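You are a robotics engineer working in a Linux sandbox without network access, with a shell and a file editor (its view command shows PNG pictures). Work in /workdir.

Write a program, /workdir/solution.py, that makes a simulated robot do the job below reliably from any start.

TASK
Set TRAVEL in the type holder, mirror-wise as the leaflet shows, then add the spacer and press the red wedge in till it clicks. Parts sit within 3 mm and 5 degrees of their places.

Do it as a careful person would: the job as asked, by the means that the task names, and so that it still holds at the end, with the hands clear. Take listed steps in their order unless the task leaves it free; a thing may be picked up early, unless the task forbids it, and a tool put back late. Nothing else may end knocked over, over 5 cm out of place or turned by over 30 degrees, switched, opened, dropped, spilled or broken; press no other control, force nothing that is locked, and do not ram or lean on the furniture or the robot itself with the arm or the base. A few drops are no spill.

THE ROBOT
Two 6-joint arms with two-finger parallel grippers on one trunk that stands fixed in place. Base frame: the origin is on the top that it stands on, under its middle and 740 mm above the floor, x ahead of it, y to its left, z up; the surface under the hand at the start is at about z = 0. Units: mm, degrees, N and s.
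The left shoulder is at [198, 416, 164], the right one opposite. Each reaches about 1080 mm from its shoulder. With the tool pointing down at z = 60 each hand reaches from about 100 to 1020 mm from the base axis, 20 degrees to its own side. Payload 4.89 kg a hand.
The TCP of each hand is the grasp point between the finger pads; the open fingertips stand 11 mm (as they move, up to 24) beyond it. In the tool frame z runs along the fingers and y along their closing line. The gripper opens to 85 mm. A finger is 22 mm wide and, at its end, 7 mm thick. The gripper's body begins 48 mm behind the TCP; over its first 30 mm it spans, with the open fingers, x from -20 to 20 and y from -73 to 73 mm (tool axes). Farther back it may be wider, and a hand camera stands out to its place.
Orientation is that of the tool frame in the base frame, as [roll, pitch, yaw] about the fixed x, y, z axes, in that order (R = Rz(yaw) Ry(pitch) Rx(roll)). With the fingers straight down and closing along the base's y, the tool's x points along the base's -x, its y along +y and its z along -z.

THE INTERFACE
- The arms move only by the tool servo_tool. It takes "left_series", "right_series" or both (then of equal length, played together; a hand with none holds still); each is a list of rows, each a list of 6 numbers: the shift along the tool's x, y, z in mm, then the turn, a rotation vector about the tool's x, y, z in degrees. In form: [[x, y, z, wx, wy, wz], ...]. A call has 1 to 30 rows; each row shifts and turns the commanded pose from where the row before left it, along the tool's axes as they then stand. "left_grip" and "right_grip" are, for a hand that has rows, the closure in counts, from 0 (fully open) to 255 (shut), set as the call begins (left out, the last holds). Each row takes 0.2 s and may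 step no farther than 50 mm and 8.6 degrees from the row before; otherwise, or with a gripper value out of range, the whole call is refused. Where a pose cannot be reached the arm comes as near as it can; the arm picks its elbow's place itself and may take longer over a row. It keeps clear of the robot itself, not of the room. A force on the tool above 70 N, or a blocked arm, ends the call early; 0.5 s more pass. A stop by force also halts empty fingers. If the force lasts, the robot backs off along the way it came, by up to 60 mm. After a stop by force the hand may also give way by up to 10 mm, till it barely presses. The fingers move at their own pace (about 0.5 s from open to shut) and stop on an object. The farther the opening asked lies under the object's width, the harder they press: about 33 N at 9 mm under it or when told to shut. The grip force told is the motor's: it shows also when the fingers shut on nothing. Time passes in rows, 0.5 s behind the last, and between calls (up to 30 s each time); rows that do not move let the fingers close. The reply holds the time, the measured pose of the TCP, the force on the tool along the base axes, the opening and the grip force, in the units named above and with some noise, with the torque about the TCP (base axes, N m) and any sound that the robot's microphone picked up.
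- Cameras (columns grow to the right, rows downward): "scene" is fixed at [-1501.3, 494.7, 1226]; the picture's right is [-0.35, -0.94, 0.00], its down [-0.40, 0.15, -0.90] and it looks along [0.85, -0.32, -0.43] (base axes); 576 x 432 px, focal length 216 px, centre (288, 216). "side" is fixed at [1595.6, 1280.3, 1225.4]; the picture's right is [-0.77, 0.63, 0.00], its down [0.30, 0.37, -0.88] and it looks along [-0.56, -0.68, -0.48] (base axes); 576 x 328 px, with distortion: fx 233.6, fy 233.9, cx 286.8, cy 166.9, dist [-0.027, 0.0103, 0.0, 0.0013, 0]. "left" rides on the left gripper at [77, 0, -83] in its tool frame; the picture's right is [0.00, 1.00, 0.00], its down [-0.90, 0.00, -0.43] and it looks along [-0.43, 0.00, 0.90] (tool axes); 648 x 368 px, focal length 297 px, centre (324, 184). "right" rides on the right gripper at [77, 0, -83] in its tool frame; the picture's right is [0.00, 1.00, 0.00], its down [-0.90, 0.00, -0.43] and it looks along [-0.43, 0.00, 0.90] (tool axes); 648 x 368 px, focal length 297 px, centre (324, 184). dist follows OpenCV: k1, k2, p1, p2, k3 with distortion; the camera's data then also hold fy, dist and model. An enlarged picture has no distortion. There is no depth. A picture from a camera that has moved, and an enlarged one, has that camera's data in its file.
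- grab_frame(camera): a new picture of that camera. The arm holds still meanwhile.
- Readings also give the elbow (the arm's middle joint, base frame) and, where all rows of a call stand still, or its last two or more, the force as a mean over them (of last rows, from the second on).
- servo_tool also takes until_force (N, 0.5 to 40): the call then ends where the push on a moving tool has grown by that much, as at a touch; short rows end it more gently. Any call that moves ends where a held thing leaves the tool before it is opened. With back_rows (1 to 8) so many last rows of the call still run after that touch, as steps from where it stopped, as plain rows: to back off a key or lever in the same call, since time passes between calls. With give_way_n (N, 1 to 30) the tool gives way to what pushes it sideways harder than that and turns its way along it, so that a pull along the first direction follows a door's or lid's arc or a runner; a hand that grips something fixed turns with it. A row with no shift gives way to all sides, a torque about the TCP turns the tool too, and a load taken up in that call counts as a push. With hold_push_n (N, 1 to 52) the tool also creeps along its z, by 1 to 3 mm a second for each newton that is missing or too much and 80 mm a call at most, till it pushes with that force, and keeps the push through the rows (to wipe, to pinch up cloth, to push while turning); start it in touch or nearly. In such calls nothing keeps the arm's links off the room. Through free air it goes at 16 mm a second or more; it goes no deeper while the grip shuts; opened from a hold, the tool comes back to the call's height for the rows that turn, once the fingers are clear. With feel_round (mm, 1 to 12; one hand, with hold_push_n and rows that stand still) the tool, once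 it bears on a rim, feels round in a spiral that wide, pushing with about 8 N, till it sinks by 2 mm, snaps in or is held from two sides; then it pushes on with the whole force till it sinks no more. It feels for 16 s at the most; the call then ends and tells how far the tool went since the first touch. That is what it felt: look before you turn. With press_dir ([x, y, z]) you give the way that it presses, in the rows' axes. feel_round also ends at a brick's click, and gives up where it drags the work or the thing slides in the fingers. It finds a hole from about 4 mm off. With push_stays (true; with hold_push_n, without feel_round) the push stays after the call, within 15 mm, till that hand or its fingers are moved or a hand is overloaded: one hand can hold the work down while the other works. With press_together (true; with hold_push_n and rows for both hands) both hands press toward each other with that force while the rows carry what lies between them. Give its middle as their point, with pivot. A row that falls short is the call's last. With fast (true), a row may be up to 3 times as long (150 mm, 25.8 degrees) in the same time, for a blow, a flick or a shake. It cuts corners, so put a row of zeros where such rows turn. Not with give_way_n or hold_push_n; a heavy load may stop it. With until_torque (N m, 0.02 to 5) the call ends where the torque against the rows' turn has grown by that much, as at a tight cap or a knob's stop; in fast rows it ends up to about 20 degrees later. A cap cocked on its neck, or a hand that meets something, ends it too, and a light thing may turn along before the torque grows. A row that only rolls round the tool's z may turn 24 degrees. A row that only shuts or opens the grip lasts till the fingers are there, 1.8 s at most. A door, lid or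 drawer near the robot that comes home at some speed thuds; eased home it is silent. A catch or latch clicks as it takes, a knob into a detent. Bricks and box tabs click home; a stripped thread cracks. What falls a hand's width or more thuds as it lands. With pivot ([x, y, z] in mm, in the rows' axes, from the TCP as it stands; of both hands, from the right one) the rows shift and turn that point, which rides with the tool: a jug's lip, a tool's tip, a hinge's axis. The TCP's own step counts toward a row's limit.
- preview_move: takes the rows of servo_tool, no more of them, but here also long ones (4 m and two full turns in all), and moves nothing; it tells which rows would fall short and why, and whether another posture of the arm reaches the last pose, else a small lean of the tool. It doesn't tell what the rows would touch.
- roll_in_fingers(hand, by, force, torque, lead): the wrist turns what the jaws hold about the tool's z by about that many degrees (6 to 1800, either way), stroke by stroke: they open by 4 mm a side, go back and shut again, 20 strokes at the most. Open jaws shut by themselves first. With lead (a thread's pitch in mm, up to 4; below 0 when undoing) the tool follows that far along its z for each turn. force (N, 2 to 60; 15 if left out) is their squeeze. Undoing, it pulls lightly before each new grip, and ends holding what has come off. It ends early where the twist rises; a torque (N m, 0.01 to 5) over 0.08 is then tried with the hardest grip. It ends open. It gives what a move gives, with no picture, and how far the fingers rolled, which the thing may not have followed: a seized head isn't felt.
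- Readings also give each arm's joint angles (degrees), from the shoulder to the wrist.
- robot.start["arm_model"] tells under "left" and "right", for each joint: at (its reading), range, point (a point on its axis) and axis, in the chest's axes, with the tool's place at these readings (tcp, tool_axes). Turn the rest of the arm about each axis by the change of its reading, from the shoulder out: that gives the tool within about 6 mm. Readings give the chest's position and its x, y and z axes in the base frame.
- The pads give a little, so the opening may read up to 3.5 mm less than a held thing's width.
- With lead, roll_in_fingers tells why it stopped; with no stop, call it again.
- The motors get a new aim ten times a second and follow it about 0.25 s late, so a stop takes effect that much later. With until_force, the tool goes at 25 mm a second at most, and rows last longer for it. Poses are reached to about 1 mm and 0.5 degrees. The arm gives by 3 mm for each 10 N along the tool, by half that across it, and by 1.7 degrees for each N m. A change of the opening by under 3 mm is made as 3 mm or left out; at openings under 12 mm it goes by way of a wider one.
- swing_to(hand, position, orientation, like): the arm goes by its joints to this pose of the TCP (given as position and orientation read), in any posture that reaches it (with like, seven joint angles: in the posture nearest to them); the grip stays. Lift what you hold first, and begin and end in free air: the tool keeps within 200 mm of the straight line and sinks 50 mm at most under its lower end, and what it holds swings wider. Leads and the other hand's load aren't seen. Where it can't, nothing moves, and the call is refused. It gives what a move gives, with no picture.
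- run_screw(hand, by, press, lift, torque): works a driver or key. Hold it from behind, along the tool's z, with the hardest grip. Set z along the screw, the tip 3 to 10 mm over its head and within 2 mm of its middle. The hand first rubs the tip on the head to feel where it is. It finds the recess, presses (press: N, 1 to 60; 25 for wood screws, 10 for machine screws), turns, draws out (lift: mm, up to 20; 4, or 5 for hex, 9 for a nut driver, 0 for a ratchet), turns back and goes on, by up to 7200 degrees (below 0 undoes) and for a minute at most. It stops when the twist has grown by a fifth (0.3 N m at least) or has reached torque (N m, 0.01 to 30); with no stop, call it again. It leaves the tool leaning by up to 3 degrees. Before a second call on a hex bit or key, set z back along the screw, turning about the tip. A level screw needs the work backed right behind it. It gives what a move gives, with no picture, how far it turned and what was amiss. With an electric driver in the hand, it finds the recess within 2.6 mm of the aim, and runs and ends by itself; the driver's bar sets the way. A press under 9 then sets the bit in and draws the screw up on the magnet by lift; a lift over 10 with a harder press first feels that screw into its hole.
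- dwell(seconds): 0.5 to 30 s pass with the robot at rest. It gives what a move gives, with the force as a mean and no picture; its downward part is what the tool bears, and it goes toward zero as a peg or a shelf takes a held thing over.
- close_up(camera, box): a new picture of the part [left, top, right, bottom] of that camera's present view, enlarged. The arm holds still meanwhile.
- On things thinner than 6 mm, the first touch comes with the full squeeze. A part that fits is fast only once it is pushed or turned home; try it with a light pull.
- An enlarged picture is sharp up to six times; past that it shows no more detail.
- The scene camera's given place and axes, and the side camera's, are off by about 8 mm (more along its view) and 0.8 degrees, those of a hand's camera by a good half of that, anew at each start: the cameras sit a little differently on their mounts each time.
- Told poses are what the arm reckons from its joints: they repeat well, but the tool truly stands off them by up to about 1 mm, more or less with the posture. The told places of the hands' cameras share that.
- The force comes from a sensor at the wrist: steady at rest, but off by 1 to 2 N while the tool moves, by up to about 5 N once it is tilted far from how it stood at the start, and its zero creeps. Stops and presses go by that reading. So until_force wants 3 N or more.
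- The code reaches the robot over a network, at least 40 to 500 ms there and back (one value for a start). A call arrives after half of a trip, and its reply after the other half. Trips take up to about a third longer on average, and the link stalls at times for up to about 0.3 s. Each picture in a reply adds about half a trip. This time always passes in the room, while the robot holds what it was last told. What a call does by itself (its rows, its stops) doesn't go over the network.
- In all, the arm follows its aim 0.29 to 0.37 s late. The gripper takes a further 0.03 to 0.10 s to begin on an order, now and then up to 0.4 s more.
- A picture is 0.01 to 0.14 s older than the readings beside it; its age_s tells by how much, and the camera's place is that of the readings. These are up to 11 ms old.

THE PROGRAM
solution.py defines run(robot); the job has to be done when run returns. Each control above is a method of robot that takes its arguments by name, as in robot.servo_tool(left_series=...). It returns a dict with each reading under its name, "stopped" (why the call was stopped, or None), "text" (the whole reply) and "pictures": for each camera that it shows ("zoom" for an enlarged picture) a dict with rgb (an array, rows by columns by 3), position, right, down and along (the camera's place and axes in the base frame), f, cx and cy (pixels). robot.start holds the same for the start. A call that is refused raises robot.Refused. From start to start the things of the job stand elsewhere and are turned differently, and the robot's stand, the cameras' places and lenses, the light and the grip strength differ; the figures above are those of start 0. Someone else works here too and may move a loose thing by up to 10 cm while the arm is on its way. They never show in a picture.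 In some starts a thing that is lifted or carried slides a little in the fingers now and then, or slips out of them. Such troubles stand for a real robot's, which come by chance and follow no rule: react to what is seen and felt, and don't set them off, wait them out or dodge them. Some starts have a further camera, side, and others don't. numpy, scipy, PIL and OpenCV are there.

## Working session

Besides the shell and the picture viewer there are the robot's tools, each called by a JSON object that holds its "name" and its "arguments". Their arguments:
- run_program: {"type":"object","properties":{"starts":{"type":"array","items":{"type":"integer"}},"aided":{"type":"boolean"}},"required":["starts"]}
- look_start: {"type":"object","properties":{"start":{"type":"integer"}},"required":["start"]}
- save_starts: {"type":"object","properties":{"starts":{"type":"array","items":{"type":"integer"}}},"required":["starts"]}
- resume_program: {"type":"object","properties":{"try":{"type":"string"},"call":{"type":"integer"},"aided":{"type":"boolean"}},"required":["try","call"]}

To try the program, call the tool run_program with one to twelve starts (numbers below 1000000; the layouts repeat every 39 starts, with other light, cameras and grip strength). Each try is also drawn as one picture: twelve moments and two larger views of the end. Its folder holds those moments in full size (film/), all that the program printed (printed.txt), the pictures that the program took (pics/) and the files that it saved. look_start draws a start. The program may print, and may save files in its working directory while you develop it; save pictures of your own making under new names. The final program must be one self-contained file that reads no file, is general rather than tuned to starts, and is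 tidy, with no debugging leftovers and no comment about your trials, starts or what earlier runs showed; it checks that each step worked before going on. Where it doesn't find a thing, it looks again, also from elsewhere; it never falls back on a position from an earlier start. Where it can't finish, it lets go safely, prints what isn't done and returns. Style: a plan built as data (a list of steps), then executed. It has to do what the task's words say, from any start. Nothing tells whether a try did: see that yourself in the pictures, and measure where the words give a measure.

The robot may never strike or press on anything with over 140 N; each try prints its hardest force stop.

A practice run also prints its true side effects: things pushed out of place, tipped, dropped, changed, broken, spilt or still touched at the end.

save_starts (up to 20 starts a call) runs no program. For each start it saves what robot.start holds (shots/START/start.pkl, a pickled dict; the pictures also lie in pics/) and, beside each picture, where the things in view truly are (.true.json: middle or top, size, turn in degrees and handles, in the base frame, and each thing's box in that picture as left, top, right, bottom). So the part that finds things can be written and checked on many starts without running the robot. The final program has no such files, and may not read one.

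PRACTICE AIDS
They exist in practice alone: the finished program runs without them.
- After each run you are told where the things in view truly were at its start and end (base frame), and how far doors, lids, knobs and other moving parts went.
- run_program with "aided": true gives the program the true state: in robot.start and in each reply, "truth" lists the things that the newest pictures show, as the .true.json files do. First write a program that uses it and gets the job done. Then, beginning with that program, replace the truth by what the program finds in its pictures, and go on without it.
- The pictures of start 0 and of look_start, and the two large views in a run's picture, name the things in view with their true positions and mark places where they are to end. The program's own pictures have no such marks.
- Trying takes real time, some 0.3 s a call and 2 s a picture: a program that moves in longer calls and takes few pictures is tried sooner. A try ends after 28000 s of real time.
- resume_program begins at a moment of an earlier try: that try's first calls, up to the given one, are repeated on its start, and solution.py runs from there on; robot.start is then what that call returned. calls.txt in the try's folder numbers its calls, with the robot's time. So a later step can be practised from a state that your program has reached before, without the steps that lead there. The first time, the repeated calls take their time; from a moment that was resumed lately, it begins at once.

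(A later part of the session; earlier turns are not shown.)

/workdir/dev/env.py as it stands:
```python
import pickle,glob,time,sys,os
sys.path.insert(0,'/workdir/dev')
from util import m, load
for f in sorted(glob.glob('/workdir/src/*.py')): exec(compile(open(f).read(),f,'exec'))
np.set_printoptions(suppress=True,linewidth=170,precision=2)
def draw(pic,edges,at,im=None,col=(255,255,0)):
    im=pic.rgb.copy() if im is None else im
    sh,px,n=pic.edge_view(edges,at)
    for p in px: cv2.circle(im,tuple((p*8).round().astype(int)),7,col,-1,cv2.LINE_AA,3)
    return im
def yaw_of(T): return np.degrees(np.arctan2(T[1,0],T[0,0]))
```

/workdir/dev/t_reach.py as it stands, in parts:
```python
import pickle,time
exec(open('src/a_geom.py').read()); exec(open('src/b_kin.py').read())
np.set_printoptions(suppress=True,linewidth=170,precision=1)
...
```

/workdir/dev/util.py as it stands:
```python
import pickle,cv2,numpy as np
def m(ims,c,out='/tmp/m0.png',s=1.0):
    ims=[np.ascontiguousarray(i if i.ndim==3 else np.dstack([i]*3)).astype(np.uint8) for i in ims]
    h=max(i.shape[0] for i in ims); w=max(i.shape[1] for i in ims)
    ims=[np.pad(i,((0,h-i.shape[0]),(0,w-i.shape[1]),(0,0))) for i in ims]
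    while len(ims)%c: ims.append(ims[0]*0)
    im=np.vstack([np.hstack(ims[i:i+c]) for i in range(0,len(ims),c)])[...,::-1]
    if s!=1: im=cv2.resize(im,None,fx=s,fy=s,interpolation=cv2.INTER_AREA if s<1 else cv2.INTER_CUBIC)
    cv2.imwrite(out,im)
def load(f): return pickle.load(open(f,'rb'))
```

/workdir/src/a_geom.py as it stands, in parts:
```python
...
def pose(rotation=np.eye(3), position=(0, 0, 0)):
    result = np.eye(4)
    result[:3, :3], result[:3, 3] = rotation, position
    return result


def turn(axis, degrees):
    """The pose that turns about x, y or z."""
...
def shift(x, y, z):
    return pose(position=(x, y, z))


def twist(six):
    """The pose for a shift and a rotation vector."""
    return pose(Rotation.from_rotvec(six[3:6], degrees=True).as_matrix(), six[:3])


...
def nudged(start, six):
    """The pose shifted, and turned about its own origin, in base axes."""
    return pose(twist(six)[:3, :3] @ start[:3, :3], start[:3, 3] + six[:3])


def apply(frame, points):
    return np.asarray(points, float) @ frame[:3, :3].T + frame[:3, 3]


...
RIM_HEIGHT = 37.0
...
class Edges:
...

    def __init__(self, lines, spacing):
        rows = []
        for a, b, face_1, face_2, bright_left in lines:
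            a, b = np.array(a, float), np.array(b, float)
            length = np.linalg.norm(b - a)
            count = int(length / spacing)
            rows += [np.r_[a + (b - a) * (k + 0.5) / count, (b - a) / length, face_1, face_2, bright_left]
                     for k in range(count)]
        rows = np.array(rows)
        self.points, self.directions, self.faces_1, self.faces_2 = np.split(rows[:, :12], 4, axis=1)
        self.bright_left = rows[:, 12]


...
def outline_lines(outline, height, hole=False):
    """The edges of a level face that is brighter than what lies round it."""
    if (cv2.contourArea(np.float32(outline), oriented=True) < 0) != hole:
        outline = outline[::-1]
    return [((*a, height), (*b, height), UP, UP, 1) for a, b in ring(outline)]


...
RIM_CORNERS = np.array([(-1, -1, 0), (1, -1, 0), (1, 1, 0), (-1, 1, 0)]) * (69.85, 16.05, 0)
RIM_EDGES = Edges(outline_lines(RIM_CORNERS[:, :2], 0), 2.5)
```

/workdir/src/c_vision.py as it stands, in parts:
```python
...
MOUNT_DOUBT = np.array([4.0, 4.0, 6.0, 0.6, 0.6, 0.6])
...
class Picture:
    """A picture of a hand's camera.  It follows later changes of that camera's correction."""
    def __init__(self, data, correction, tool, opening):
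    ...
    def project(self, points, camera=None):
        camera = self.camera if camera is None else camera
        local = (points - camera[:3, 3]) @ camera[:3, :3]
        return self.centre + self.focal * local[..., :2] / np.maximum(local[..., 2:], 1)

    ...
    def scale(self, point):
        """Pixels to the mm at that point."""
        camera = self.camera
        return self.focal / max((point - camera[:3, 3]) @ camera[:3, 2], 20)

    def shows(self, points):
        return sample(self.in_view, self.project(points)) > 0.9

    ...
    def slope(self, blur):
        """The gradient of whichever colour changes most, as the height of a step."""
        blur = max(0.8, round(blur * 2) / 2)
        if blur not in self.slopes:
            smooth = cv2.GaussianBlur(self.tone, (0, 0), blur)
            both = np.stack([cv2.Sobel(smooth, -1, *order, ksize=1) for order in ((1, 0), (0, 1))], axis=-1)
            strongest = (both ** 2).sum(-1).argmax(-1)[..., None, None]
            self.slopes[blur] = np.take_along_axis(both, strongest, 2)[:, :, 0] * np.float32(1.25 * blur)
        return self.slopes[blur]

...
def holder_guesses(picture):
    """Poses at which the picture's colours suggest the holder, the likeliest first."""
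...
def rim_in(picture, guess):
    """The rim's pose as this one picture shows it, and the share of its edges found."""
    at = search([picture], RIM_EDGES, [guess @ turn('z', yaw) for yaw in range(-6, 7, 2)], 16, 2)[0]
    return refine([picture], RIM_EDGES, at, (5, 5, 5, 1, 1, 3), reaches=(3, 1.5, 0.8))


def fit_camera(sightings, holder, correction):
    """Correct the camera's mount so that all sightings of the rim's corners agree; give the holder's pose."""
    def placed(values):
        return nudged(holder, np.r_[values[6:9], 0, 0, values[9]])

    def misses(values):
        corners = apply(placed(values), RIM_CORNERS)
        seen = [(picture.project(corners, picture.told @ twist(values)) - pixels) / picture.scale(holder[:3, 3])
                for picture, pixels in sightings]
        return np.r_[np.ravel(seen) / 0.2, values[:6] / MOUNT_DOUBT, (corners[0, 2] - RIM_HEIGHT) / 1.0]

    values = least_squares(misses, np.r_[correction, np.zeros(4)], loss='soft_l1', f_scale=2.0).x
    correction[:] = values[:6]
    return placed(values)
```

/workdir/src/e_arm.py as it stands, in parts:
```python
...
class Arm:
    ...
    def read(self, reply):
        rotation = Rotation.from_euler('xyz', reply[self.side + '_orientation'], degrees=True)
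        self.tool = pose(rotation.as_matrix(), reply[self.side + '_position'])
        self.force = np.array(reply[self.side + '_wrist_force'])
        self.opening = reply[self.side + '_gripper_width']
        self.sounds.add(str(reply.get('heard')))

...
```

{"name": "run_program", "arguments": {"starts": [3,10,23,27,13,19,35,7], "aided": true}}

```text
start 3: the program ran to its end; ended at 60 s after 26 calls; force stops 0; side effects: none; picture: runs/020_start3/film.png
truly, at the start (base frame, mm): brass letter t type middle [293.0, 618.0, 17.0], turned -79.0 degrees; brass letter r type middle [359.0, 503.0, 17.0], turned 101.0 degrees; brass letter a type middle [378.0, 635.0, 17.0], turned 101.0 degrees; brass letter v type middle [301.0, 577.0, 17.0], turned -79.0 degrees; brass letter e type middle [386.0, 593.0, 17.0], turned -79.0 degrees; brass letter l type middle [336.0, 626.0, 17.0], turned 11.0 degrees; steel spacer middle [178.0, 316.0, 10.0], turned -142.0 degrees; red locking wedge middle [299.0, 197.0, 4.0], turned 43.0 degrees; passport cover middle [410.0, 35.0, 5.0], turned -94.0 degrees; foil order slip middle [535.0, 30.0, 0.0], turned -96.0 degrees; wooden thumb middle [285.0, -89.0, 44.0], turned -90.0 degrees; wooden palm middle [420.0, -213.0, 57.0], turned -90.0 degrees; medium wooden finger middle [285.0, -139.0, 50.0], turned -90.0 degrees; palm block middle [420.0, -218.0, 15.0], turned -90.0 degrees; short wooden finger middle [285.0, -185.0, 42.0], turned -90.0 degrees; long wooden finger middle [285.0, -231.0, 56.0], turned -90.0 degrees
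truly, at the end (base frame, mm): brass letter t type middle [293.0, 618.0, 17.0], turned -79.0 degrees; brass letter r type middle [359.0, 503.0, 17.0], turned 101.0 degrees; brass letter a type middle [378.0, 635.0, 17.0], turned 101.0 degrees; brass letter v type middle [301.0, 577.0, 17.0], turned -79.0 degrees; brass letter e type middle [386.0, 593.0, 17.0], turned -79.0 degrees; brass letter l type middle [336.0, 626.0, 17.0], turned 11.0 degrees; steel spacer middle [178.0, 316.0, 10.0], turned -142.0 degrees; red locking wedge middle [299.0, 197.0, 4.0], turned 43.0 degrees; wooden palm middle [420.0, -213.0, 57.0], turned -90.0 degrees; medium wooden finger middle [285.0, -277.0, 50.0], turned -90.0 degrees; long wooden finger middle [285.0, -231.0, 56.0], turned -90.0 degrees; brass letter k type middle [402.0, 511.0, 17.0], turned 11.0 degrees; brass letter y type middle [317.0, 495.0, 17.0], turned -79.0 degrees; short wooden finger middle [285.0, -185.0, 42.0], turned -90.0 degrees; brass letter p type middle [351.0, 544.0, 17.0], turned -79.0 degrees; brass letter f type middle [394.0, 552.0, 17.0], turned -79.0 degrees
1.0 0.99 1.0 1.0 5.2 4 [ 1.99 -1.47  4.52  0.17 -0.29  0.53] [320.  339.2  36.1]

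start 10: the program ran to its end; ended at 53 s after 26 calls; force stops 0; side effects: none; picture: runs/020_start10/film.png
truly, at the start (base frame, mm): brass letter t type middle [373.0, 462.0, 17.0], turned -144.0 degrees; brass letter a type middle [423.0, 392.0, 17.0], turned 36.0 degrees; brass letter v type middle [339.0, 437.0, 17.0], turned -144.0 degrees; brass letter e type middle [389.0, 368.0, 17.0], turned -144.0 degrees; brass letter l type middle [398.0, 427.0, 17.0], turned -54.0 degrees; foil stamp leaflet middle [479.0, 73.0, 133.0], turned -153.0 degrees
truly, at the end (base frame, mm): brass letter t type middle [373.0, 462.0, 17.0], turned -144.0 degrees; brass letter r type middle [296.0, 353.0, 17.0], turned 36.0 degrees; brass letter a type middle [423.0, 392.0, 17.0], turned 36.0 degrees; brass letter v type middle [339.0, 437.0, 17.0], turned -144.0 degrees; brass letter e type middle [389.0, 368.0, 17.0], turned -144.0 degrees; brass letter l type middle [398.0, 427.0, 17.0], turned -54.0 degrees; steel spacer middle [43.0, 209.0, 10.0], turned 123.0 degrees; red locking wedge middle [147.0, 95.0, 4.0], turned 11.0 degrees; brass letter n type middle [364.0, 403.0, 17.0], turned -144.0 degrees; brass letter w type middle [305.0, 413.0, 17.0], turned 36.0 degrees; brass letter p type middle [330.0, 378.0, 17.0], turned -144.0 degrees; brass letter f type middle [355.0, 343.0, 17.0], turned -144.0 degrees; type case middle [347.0, 390.0, 6.0], turned -144.0 degrees; brass letter y type middle [270.0, 388.0, 17.0], turned -144.0 degrees; brass letter k type middle [321.0, 319.0, 17.0], turned -54.0 degrees
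0.9 0.99 1.0 0.99 4.9 4 [ 1.19 -0.72 -0.76  0.21 -0.29  0.37] [255.1 155.6  36.2]

start 23: the program ran to its end; ended at 51 s after 27 calls; force stops 0; side effects: none; picture: runs/020_start23/film.png
truly, at the start (base frame, mm): brass letter r type middle [184.0, 546.0, 17.0], turned 92.0 degrees; brass letter a type middle [223.0, 674.0, 17.0], turned 92.0 degrees; brass letter e type middle [224.0, 632.0, 17.0], turned -88.0 degrees; red locking wedge middle [114.0, 246.0, 4.0], turned 8.0 degrees; foil order slip middle [485.0, 80.0, 0.0], turned -96.0 degrees; passport cover middle [360.0, 85.0, 5.0], turned -94.0 degrees; wooden palm middle [370.0, -163.0, 57.0], turned -90.0 degrees; wooden thumb middle [235.0, -39.0, 44.0], turned -90.0 degrees; brass letter f type middle [225.0, 590.0, 17.0], turned -88.0 degrees; medium wooden finger middle [235.0, -89.0, 50.0], turned -90.0 degrees; palm block middle [370.0, -168.0, 15.0], turned -90.0 degrees; type case middle [182.0, 609.0, 6.0], turned -88.0 degrees; brass letter k type middle [227.0, 548.0, 17.0], turned 2.0 degrees; short wooden finger middle [235.0, -135.0, 42.0], turned -90.0 degrees; long wooden finger middle [235.0, -181.0, 56.0], turned -90.0 degrees; finger block middle [235.0, -135.0, 10.0], turned -90.0 degrees
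truly, at the end (base frame, mm): brass letter t type middle [137.0, 671.0, 17.0], turned -88.0 degrees; brass letter r type middle [184.0, 546.0, 17.0], turned 92.0 degrees; brass letter a type middle [223.0, 674.0, 17.0], turned 92.0 degrees; brass letter v type middle [138.0, 629.0, 17.0], turned -88.0 degrees; brass letter e type middle [224.0, 632.0, 17.0], turned -88.0 degrees; brass letter l type middle [180.0, 672.0, 17.0], turned 2.0 degrees; steel spacer middle [273.0, 224.0, 10.0], turned 57.0 degrees; red locking wedge middle [114.0, 246.0, 4.0], turned 8.0 degrees; foil stamp leaflet middle [557.0, 425.0, 133.0], turned -88.0 degrees; wooden palm middle [370.0, -163.0, 57.0], turned -90.0 degrees; medium wooden finger middle [235.0, -227.0, 50.0], turned -90.0 degrees; long wooden finger middle [235.0, -181.0, 56.0], turned -90.0 degrees; marble plinth middle [275.0, -370.0, 66.0], turned -90.0 degrees; palm block middle [370.0, -168.0, 15.0], turned -90.0 degrees; brass letter k type middle [227.0, 548.0, 17.0], turned 2.0 degrees; short wooden finger middle [235.0, -135.0, 42.0], turned -90.0 degrees
0.99 0.99 0.99 0.97 5.4 4 [3.51 0.62 1.38 0.04 0.26 0.4 ] [270.5 389.7  37.8]

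start 27: the program ran to its end; ended at 59 s after 28 calls; force stops 0; side effects: none; picture: runs/020_start27/film.png
truly, at the start (base frame, mm): brass letter a type middle [244.0, 767.0, 17.0], turned 91.0 degrees; brass letter e type middle [245.0, 725.0, 17.0], turned -89.0 degrees; wooden palm middle [370.0, -113.0, 57.0], turned -90.0 degrees; foil order slip middle [485.0, 130.0, 0.0], turned -96.0 degrees; palm block middle [370.0, -118.0, 15.0], turned -90.0 degrees; passport cover middle [360.0, 135.0, 5.0], turned -94.0 degrees; medium wooden finger middle [235.0, -39.0, 50.0], turned -90.0 degrees; wooden thumb middle [235.0, 11.0, 44.0], turned -90.0 degrees; brass letter f type middle [246.0, 683.0, 17.0], turned -89.0 degrees; short wooden finger middle [235.0, -85.0, 42.0], turned -90.0 degrees; long wooden finger middle [235.0, -131.0, 56.0], turned -90.0 degrees; type case middle [202.0, 703.0, 6.0], turned -89.0 degrees; brass letter k type middle [247.0, 641.0, 17.0], turned 1.0 degrees; finger block middle [235.0, -85.0, 10.0], turned -90.0 degrees; medium wooden finger middle [235.0, -177.0, 50.0], turned -90.0 degrees; brass letter w type middle [160.0, 681.0, 17.0], turned 91.0 degrees
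truly, at the end (base frame, mm): brass letter r type middle [204.0, 640.0, 17.0], turned 91.0 degrees; brass letter a type middle [244.0, 767.0, 17.0], turned 91.0 degrees; brass letter e type middle [245.0, 725.0, 17.0], turned -89.0 degrees; brass letter l type middle [201.0, 766.0, 17.0], turned 1.0 degrees; steel spacer middle [209.0, 382.0, 10.0], turned -103.0 degrees; red locking wedge middle [339.0, 442.0, 4.0], turned -178.0 degrees; foil stamp leaflet middle [504.0, 438.0, 133.0], turned -91.0 degrees; wooden palm middle [370.0, -113.0, 57.0], turned -90.0 degrees; medium wooden finger middle [235.0, -177.0, 50.0], turned -90.0 degrees; marble plinth middle [275.0, -320.0, 66.0], turned -90.0 degrees; long wooden finger middle [235.0, -131.0, 56.0], turned -90.0 degrees; palm block middle [370.0, -118.0, 15.0], turned -90.0 degrees; short wooden finger middle [235.0, -85.0, 42.0], turned -90.0 degrees; brass letter k type middle [247.0, 641.0, 17.0], turned 1.0 degrees
0.99 0.99 1.0 0.99 5.1 4 [-0.31  0.71 -0.59  0.25  0.08  0.03] [270.  440.3  37.5]

start 13: the program ran to its end; ended at 56 s after 27 calls; force stops 0; side effects: none; picture: runs/020_start13/film.png
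truly, at the start (base frame, mm): brass letter t type middle [333.0, 488.0, 17.0], turned -111.0 degrees; brass letter r type middle [328.0, 355.0, 17.0], turned 69.0 degrees; brass letter a type middle [413.0, 458.0, 17.0], turned 69.0 degrees; brass letter v type middle [318.0, 449.0, 17.0], turned -111.0 degrees; brass letter e type middle [398.0, 418.0, 17.0], turned -111.0 degrees; brass letter l type middle [373.0, 473.0, 17.0], turned -21.0 degrees; foil stamp leaflet middle [520.0, 37.0, 133.0], turned -134.0 degrees
truly, at the end (base frame, mm): brass letter t type middle [333.0, 488.0, 17.0], turned -111.0 degrees; brass letter r type middle [328.0, 355.0, 17.0], turned 69.0 degrees; brass letter a type middle [413.0, 458.0, 17.0], turned 69.0 degrees; brass letter v type middle [318.0, 449.0, 17.0], turned -111.0 degrees; brass letter e type middle [398.0, 418.0, 17.0], turned -111.0 degrees; brass letter l type middle [373.0, 473.0, 17.0], turned -21.0 degrees; steel spacer middle [185.0, 53.0, 10.0], turned 173.0 degrees; red locking wedge middle [109.0, 143.0, 4.0], turned 102.0 degrees; brass letter n type middle [358.0, 434.0, 17.0], turned -111.0 degrees; brass letter p type middle [343.0, 395.0, 17.0], turned -111.0 degrees; brass letter f type middle [383.0, 379.0, 17.0], turned -111.0 degrees; brass letter w type middle [303.0, 410.0, 17.0], turned 69.0 degrees; brass letter k type middle [368.0, 340.0, 17.0], turned -21.0 degrees; type case middle [350.0, 414.0, 6.0], turned -111.0 degrees; brass letter y type middle [288.0, 371.0, 17.0], turned -111.0 degrees
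0.97 1.0 1.0 1.0 5.4 4 [ 3.5  -3.29 -3.45  0.15  0.22 -0.33] [254.  155.7  37.1]

start 19: the program ran to its end; ended at 59 s after 27 calls; force stops 0; side effects: none; picture: runs/020_start19/film.png
truly, at the start (base frame, mm): brass letter t type middle [262.0, 736.0, 17.0], turned -71.0 degrees; brass letter r type middle [344.0, 631.0, 17.0], turned 109.0 degrees; brass letter a type middle [344.0, 764.0, 17.0], turned 109.0 degrees; brass letter v type middle [276.0, 696.0, 17.0], turned -71.0 degrees; brass letter e type middle [357.0, 724.0, 17.0], turned -71.0 degrees; brass letter l type middle [303.0, 750.0, 17.0], turned 19.0 degrees; red locking wedge middle [367.0, 221.0, 4.0], turned -59.0 degrees; wooden palm middle [370.0, -113.0, 57.0], turned -90.0 degrees; brass letter n type middle [317.0, 710.0, 17.0], turned -71.0 degrees; passport cover middle [360.0, 135.0, 5.0], turned -94.0 degrees; palm block middle [370.0, -118.0, 15.0], turned -90.0 degrees; type case middle [323.0, 690.0, 6.0], turned -71.0 degrees; foil order slip middle [485.0, 130.0, 0.0], turned -96.0 degrees; brass letter w type middle [290.0, 656.0, 17.0], turned 109.0 degrees; brass letter p type middle [330.0, 670.0, 17.0], turned -71.0 degrees; brass letter f type middle [371.0, 684.0, 17.0], turned -71.0 degrees
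truly, at the end (base frame, mm): brass letter r type middle [344.0, 631.0, 17.0], turned 109.0 degrees; brass letter a type middle [344.0, 764.0, 17.0], turned 109.0 degrees; brass letter e type middle [357.0, 724.0, 17.0], turned -71.0 degrees; steel spacer middle [186.0, 446.0, 10.0], turned 146.0 degrees; red locking wedge middle [367.0, 221.0, 4.0], turned -59.0 degrees; foil stamp leaflet middle [560.0, 451.0, 133.0], turned -88.0 degrees; wooden palm middle [370.0, -113.0, 57.0], turned -90.0 degrees; medium wooden finger middle [235.0, -177.0, 50.0], turned -90.0 degrees; marble plinth middle [275.0, -320.0, 66.0], turned -90.0 degrees; long wooden finger middle [235.0, -131.0, 56.0], turned -90.0 degrees; brass letter y type middle [303.0, 617.0, 17.0], turned -71.0 degrees; brass letter k type middle [385.0, 644.0, 17.0], turned 19.0 degrees; palm block middle [370.0, -118.0, 15.0], turned -90.0 degrees; brass letter w type middle [290.0, 656.0, 17.0], turned 109.0 degrees; brass letter p type middle [330.0, 670.0, 17.0], turned -71.0 degrees; short wooden finger middle [235.0, -85.0, 42.0], turned -90.0 degrees
0.87 1.0 0.99 0.9 5.5 4 [-2.81  0.03  6.07 -0.23  0.17  0.12] [270.8 440.   38.6]

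start 35: the program ran to its end; ended at 49 s after 26 calls; force stops 0; side effects: none; picture: runs/020_start35/film.png
truly, at the start (base frame, mm): brass letter t type middle [447.0, 371.0, 17.0], turned -118.0 degrees; brass letter r type middle [426.0, 239.0, 17.0], turned 62.0 degrees; brass letter a type middle [523.0, 330.0, 17.0], turned 62.0 degrees; brass letter v type middle [428.0, 334.0, 17.0], turned -118.0 degrees; brass letter e type middle [504.0, 293.0, 17.0], turned -118.0 degrees; brass letter l type middle [485.0, 351.0, 17.0], turned -28.0 degrees; foil stamp leaflet middle [541.0, 20.0, 133.0], turned -136.0 degrees; brass letter n type middle [466.0, 314.0, 17.0], turned -118.0 degrees; type case middle [456.0, 295.0, 6.0], turned -118.0 degrees; brass letter w type middle [408.0, 297.0, 17.0], turned 62.0 degrees; brass letter p type middle [446.0, 276.0, 17.0], turned -118.0 degrees
truly, at the end (base frame, mm): brass letter t type middle [447.0, 371.0, 17.0], turned -118.0 degrees; brass letter r type middle [426.0, 239.0, 17.0], turned 62.0 degrees; brass letter a type middle [523.0, 330.0, 17.0], turned 62.0 degrees; brass letter v type middle [428.0, 334.0, 17.0], turned -118.0 degrees; brass letter e type middle [504.0, 293.0, 17.0], turned -118.0 degrees; brass letter l type middle [485.0, 351.0, 17.0], turned -28.0 degrees; steel spacer middle [162.0, 106.0, 10.0], turned 10.0 degrees; brass letter w type middle [408.0, 297.0, 17.0], turned 62.0 degrees; brass letter n type middle [466.0, 314.0, 17.0], turned -118.0 degrees; brass letter p type middle [446.0, 276.0, 17.0], turned -118.0 degrees; brass letter y type middle [388.0, 260.0, 17.0], turned -118.0 degrees; type case middle [456.0, 295.0, 6.0], turned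 -118.0 degrees; brass letter f type middle [484.0, 256.0, 17.0], turned -118.0 degrees
1.0 0.87 1.0 1.0 4.9 4 [-2.12 -1.39  3.79 -0.55 -0.17 -0.58] [254.4 155.5  37.1]

start 7: the program ran to its end; ended at 59 s after 27 calls; force stops 0; side effects: none; picture: runs/020_start7/film.png
truly, at the start (base frame, mm): brass letter t type middle [298.0, 586.0, 17.0], turned -84.0 degrees; brass letter r type middle [355.0, 465.0, 17.0], turned 96.0 degrees; brass letter a type middle [384.0, 595.0, 17.0], turned 96.0 degrees; brass letter v type middle [303.0, 544.0, 17.0], turned -84.0 degrees; brass letter e type middle [388.0, 553.0, 17.0], turned -84.0 degrees; brass letter l type middle [341.0, 590.0, 17.0], turned 6.0 degrees; passport cover middle [410.0, 35.0, 5.0], turned -94.0 degrees; foil order slip middle [535.0, 30.0, 0.0], turned -96.0 degrees; foil stamp leaflet middle [564.0, 399.0, 133.0], turned -88.0 degrees; wooden palm middle [420.0, -213.0, 57.0], turned -90.0 degrees; palm block middle [420.0, -218.0, 15.0], turned -90.0 degrees
truly, at the end (base frame, mm): brass letter t type middle [298.0, 586.0, 17.0], turned -84.0 degrees; brass letter r type middle [355.0, 465.0, 17.0], turned 96.0 degrees; brass letter a type middle [384.0, 595.0, 17.0], turned 96.0 degrees; brass letter v type middle [303.0, 544.0, 17.0], turned -84.0 degrees; brass letter e type middle [388.0, 553.0, 17.0], turned -84.0 degrees; brass letter l type middle [341.0, 590.0, 17.0], turned 6.0 degrees; steel spacer middle [206.0, 238.0, 10.0], turned 173.0 degrees; red locking wedge middle [296.0, 17.0, 4.0], turned 98.0 degrees; wooden palm middle [420.0, -213.0, 57.0], turned -90.0 degrees; foil stamp leaflet middle [564.0, 399.0, 133.0], turned -88.0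 degrees; medium wooden finger middle [285.0, -277.0, 50.0], turned -90.0 degrees; long wooden finger middle [285.0, -231.0, 56.0], turned -90.0 degrees; brass letter k type middle [398.0, 470.0, 17.0], turned 6.0 degrees; brass letter f type middle [393.0, 512.0, 17.0], turned -84.0 degrees; brass letter p type middle [350.0, 507.0, 17.0], turned -84.0 degrees; brass letter y type middle [312.0, 460.0, 17.0], turned -84.0 degrees
0.92 0.99 0.99 0.99 4.8 4 [-15.09  -7.58  19.91   0.68   3.11  -5.  ] [320.3 344.7  17. ]
```

```bash
cd /workdir; cat >> dev/env.py <<'EOF'
def g1(start):
    d=load(sorted(glob.glob('/workdir/runs/*_start%d/g1.pkl'%start))[-1])
    d['pics']=[(e['tag'],Picture(e['data'],d['correction'],e['tool'],e['opening'])) for e in d['log']]
    return d
G1=[1,24,3,10,23,27,13,19,35,7]
EOF
cat > dev/t_cal.py <<'EOF'
exec(open('/workdir/dev/env.py').read())
d=g1(7); d['correction'][:]=0
ims=[]
H=None
for tag,p in d['pics']:
    if tag=='wide':
        g,s=next(holder_guesses(p)); at,q=rim_in(p,g); print(s,g[:3,3],at[:3,3],q); 
        if H is None or s>H[0]: H=(s,at)
        ims.append(draw(p,RIM_EDGES,at))
H=shift(*H[1][:2,3],37)@turn('z',yaw_of(H[1]))
for tag,p in d['pics']:
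    if tag=='cal':
        at,q=rim_in(p,H); print(at[:3,3],q); ims.append(draw(p,RIM_EDGES,at))
m(ims,3,s=.8)
EOF
python3 dev/t_cal.py
```

```text
4.814695835113525 [325.  352.5  37. ] [325.05 351.86  51.64] 0.9701492537313433
4.761371612548828 [325.  342.5  37. ] [325.41 343.99  50.85] 0.9701492537313433
4.355057716369629 [325. 335.  37.] [323.07 334.58  52.73] 0.753731343283582
[319.18 349.75  41.29] 0.917910447761194
[322.21 340.53  38.94] 0.9925373134328358
[319.91 341.44  41.87] 0.9850746268656716
[317.86 340.97  38.67] 1.0
```

View /tmp/m0.png

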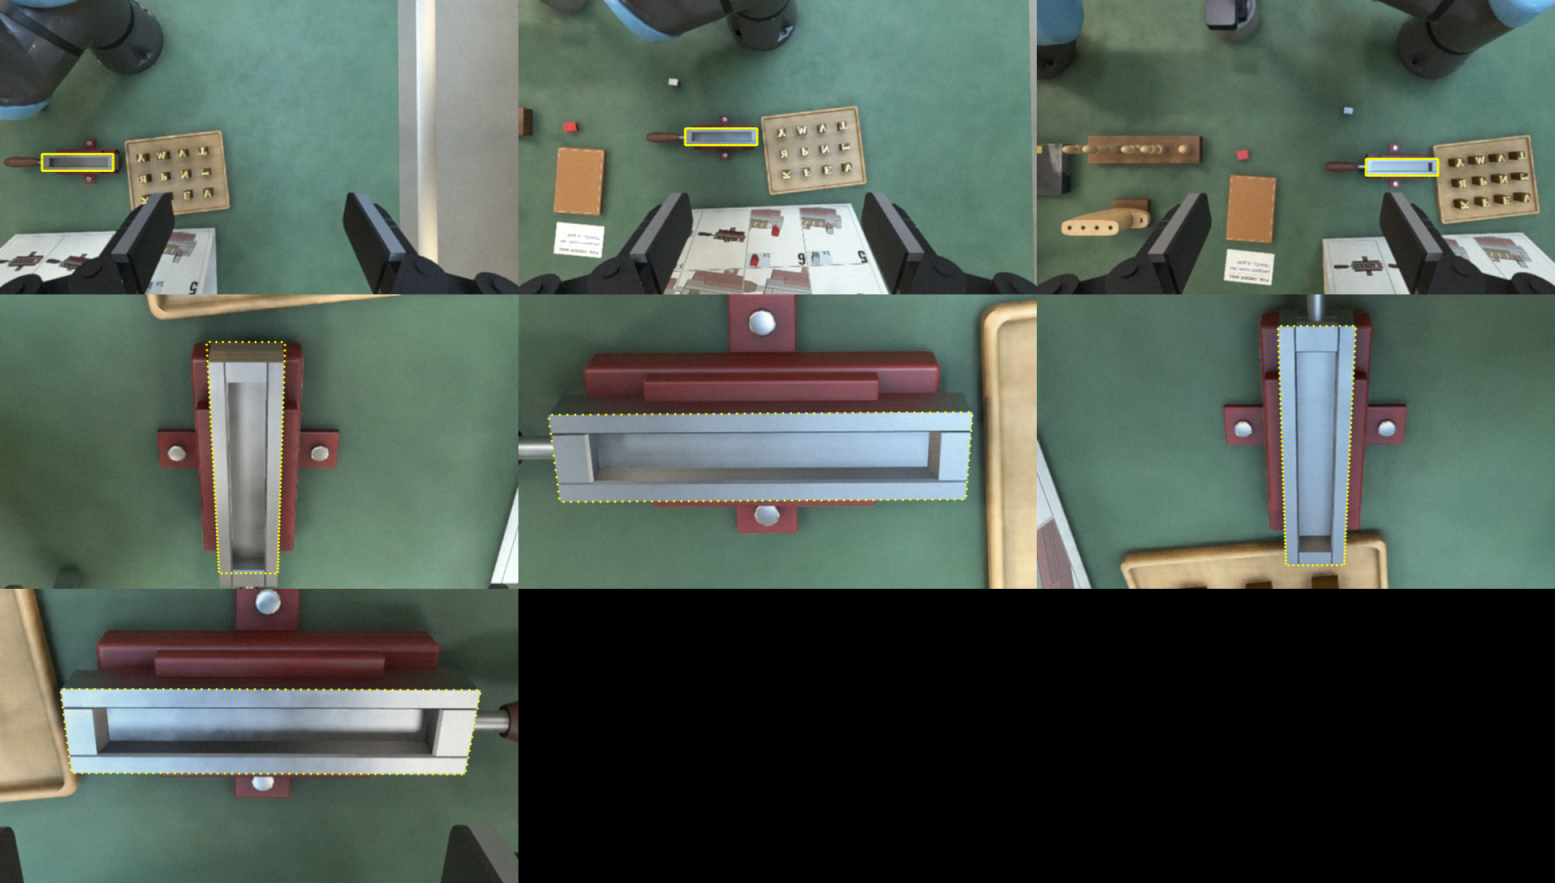

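```bash
cd /workdir; python3 - <<'EOF'
s=open('src/a_geom.py').read()
s=s.replace("def __init__(self, lines, spacing):","def __init__(self, lines, spacing, fewest=0):").replace("count = int(length / spacing)","count = max(int(length / spacing), fewest)")
s=s.replace("outline_lines(RIM_CORNERS[:, :2], 0), 2.5)","outline_lines(RIM_CORNERS[:, :2], 0), 3.0, fewest=30)")
open('src/a_geom.py','w').write(s)
s=open('src/c_vision.py').read()
s=s.replace("smooth = cv2.GaussianBlur(self.tone, (0, 0), blur)","smooth = cv2.GaussianBlur(self.rgb / np.float32(130), (0, 0), blur)")
a=s.index("def fit_camera"); 
s=s[:a]+'''def fit_camera(sightings, holder, correction):
    """Correct the camera's mount so that the sightings of the rim's corners agree; give the holder's pose.

    A sighting that will not agree with the others is taken off the list.
    """
    def placed(values):
        return nudged(holder, np.r_[values[6:9], 0, 0, values[9]])

    def misses(values):
        corners = apply(placed(values), RIM_CORNERS)
        return np.array([(picture.project(corners, picture.told @ twist(values)) - pixels).ravel()
                         / (1 + 0.2 * picture.scale(holder[:3, 3])) for picture, pixels in sightings])

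    def residuals(values):
        return np.r_[misses(values).ravel() * 2, values[:6] / MOUNT_DOUBT, (placed(values)[2, 3] - RIM_HEIGHT) / 0.3]

    while True:
        values = least_squares(residuals, np.r_[correction, np.zeros(4)], loss='soft_l1', f_scale=1.5).x
        worst = np.abs(misses(values)).max(1)
        if worst.max() < 3 or len(sightings) == 1:
            correction[:] = values[:6]
            return placed(values)
        del sightings[worst.argmax()]


'''
open('src/c_vision.py','w').write(s)
EOF
cat > dev/t_cal.py <<'EOF'
exec(open('/workdir/dev/env.py').read())
for st in G1:
    d=g1(st); d['correction'][:]=0
    H=None; S=[]; o=''
    for tag,p in d['pics']:
        if tag=='wide':
            g,s=next(holder_guesses(p)); at,q=rim_in(p,g); o+=' %.1f/%.2f/%.0f'%(s,q,at[2,3])
            if q>.8 and s>3: S.append((p,p.project(apply(at,RIM_CORNERS)))); H=g
    H=fit_camera(S,H,d['correction']); o+=' | '+str(H[:3,3].round(1))
    for tag,p in d['pics']:
        if tag=='cal':
            at,q=rim_in(p,H); c=apply(at,RIM_CORNERS); o+=' %.2f'%q
            if q>.8 and p.shows(c).all(): S.append((p,p.project(c))); H=fit_camera(S,H,d['correction'])
    c=apply(H,RIM_CORNERS)
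    print(st,o,H[:3,3].round(1),round(yaw_of(H),2),d['correction'],np.array([np.abs(p.project(c)-px).max()/p.scale(H[:3,3]) for p,px in S]))
    pickle.dump((H,d['correction']),open('/workdir/dev/cal%d.pkl'%st,'wb'))
EOF
python3 dev/t_cal.py
```

```text
1  2.4/1.00/37 5.1/1.00/35 4.5/1.00/32 | [252.  150.5  37. ] 0.98 0.99 0.99 0.99 [254.9 155.   37. ] -134.89 [ 4.69  4.7  -8.06  0.18 -0.56 -0.11] [0.73 0.51 0.26 0.09 0.14 0.18]
24  6.0/0.86/36 4.7/0.84/38 4.8/0.88/41 | [219.1 444.   37. ] 0.99 0.98 1.00 0.83 [219.4 440.   37.5] -89.96 [-4.22  0.64  3.13  0.33 -0.14 -0.5 ] [1.47 0.58 1.13 0.15 0.31 0.26]
3  5.1/0.93/51 5.2/0.99/48 5.0/0.93/51 | [321.3 337.1  37. ] 0.99 0.98 0.99 1.00 [319.9 339.3  37.1] -90.14 [ 0.88 -1.83  3.91 -0.02 -0.05  0.22] [0.95 0.73 1.01 0.21 0.47 0.33 0.17]
10  2.0/0.45/37 4.9/1.00/43 4.2/1.00/37 | [258.4 153.6  37. ] 0.97 0.97 1.00 0.99 [254.6 155.5  36.8] -135.03 [-0.14 -1.46 -2.88  0.08  0.03 -0.61] [1.03 0.57 0.28 0.18 0.31 0.17]
23  5.4/0.94/50 5.1/1.00/46 5.1/0.87/51 | [271.5 385.2  37. ] 0.97 0.98 0.99 0.96 [270.4 389.7  37.5] -90.04 [3.4  0.37 1.3  0.   0.29 0.21] [0.94 0.87 1.37 0.32 0.16 0.27 0.09]
27  5.1/0.95/50 4.6/0.91/42 5.0/0.99/50 | [272.6 440.4  37. ] 0.97 0.98 1.00 0.96 [270.  440.4  37.3] -90.09 [-0.61  0.45 -0.73  0.21  0.14 -0.27] [1.29 1.43 0.96 0.26 0.05 0.22 0.09]
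13  2.0/0.52/36 5.4/1.00/41 4.3/0.97/36 | [259.9 150.1  37. ] 0.96 1.00 1.00 1.00 [254.  155.6  37.1] -134.91 [ 4.1  -3.46 -3.84  0.11  0.1  -0.36] [0.93 0.82 0.26 0.2  0.18 0.14]
19  5.4/0.97/53 4.7/0.80/48 5.5/0.85/52 | [270.6 445.8  37. ] 0.97 1.00 0.99 0.91 [270.8 440.3  37.8] -89.97 [-3.38 -0.61  6.97 -0.33  0.27  0.02] [1.31 0.95 0.47 0.12 0.26 0.14]
35  2.1/0.43/36 4.9/0.98/44 4.1/0.96/45 | [253.7 158.2  37. ] 1.00 0.84 1.00 1.00 [254.5 155.5  37.1] -135.06 [-2.18 -1.54  3.57 -0.58 -0.16 -0.83] [0.66 0.78 0.14 0.32 0.3  0.19]
7  4.8/0.94/51 4.8/0.95/47 4.4/0.92/51 | [325.6 339.6  37. ] 0.97 0.98 0.98 1.00 [319.5 340.8  36.9] -90.01 [ 0.64 -0.02  0.91  0.63 -0.08  0.19] [1.16 0.99 1.09 0.24 0.14 0.34 0.3 ]
```

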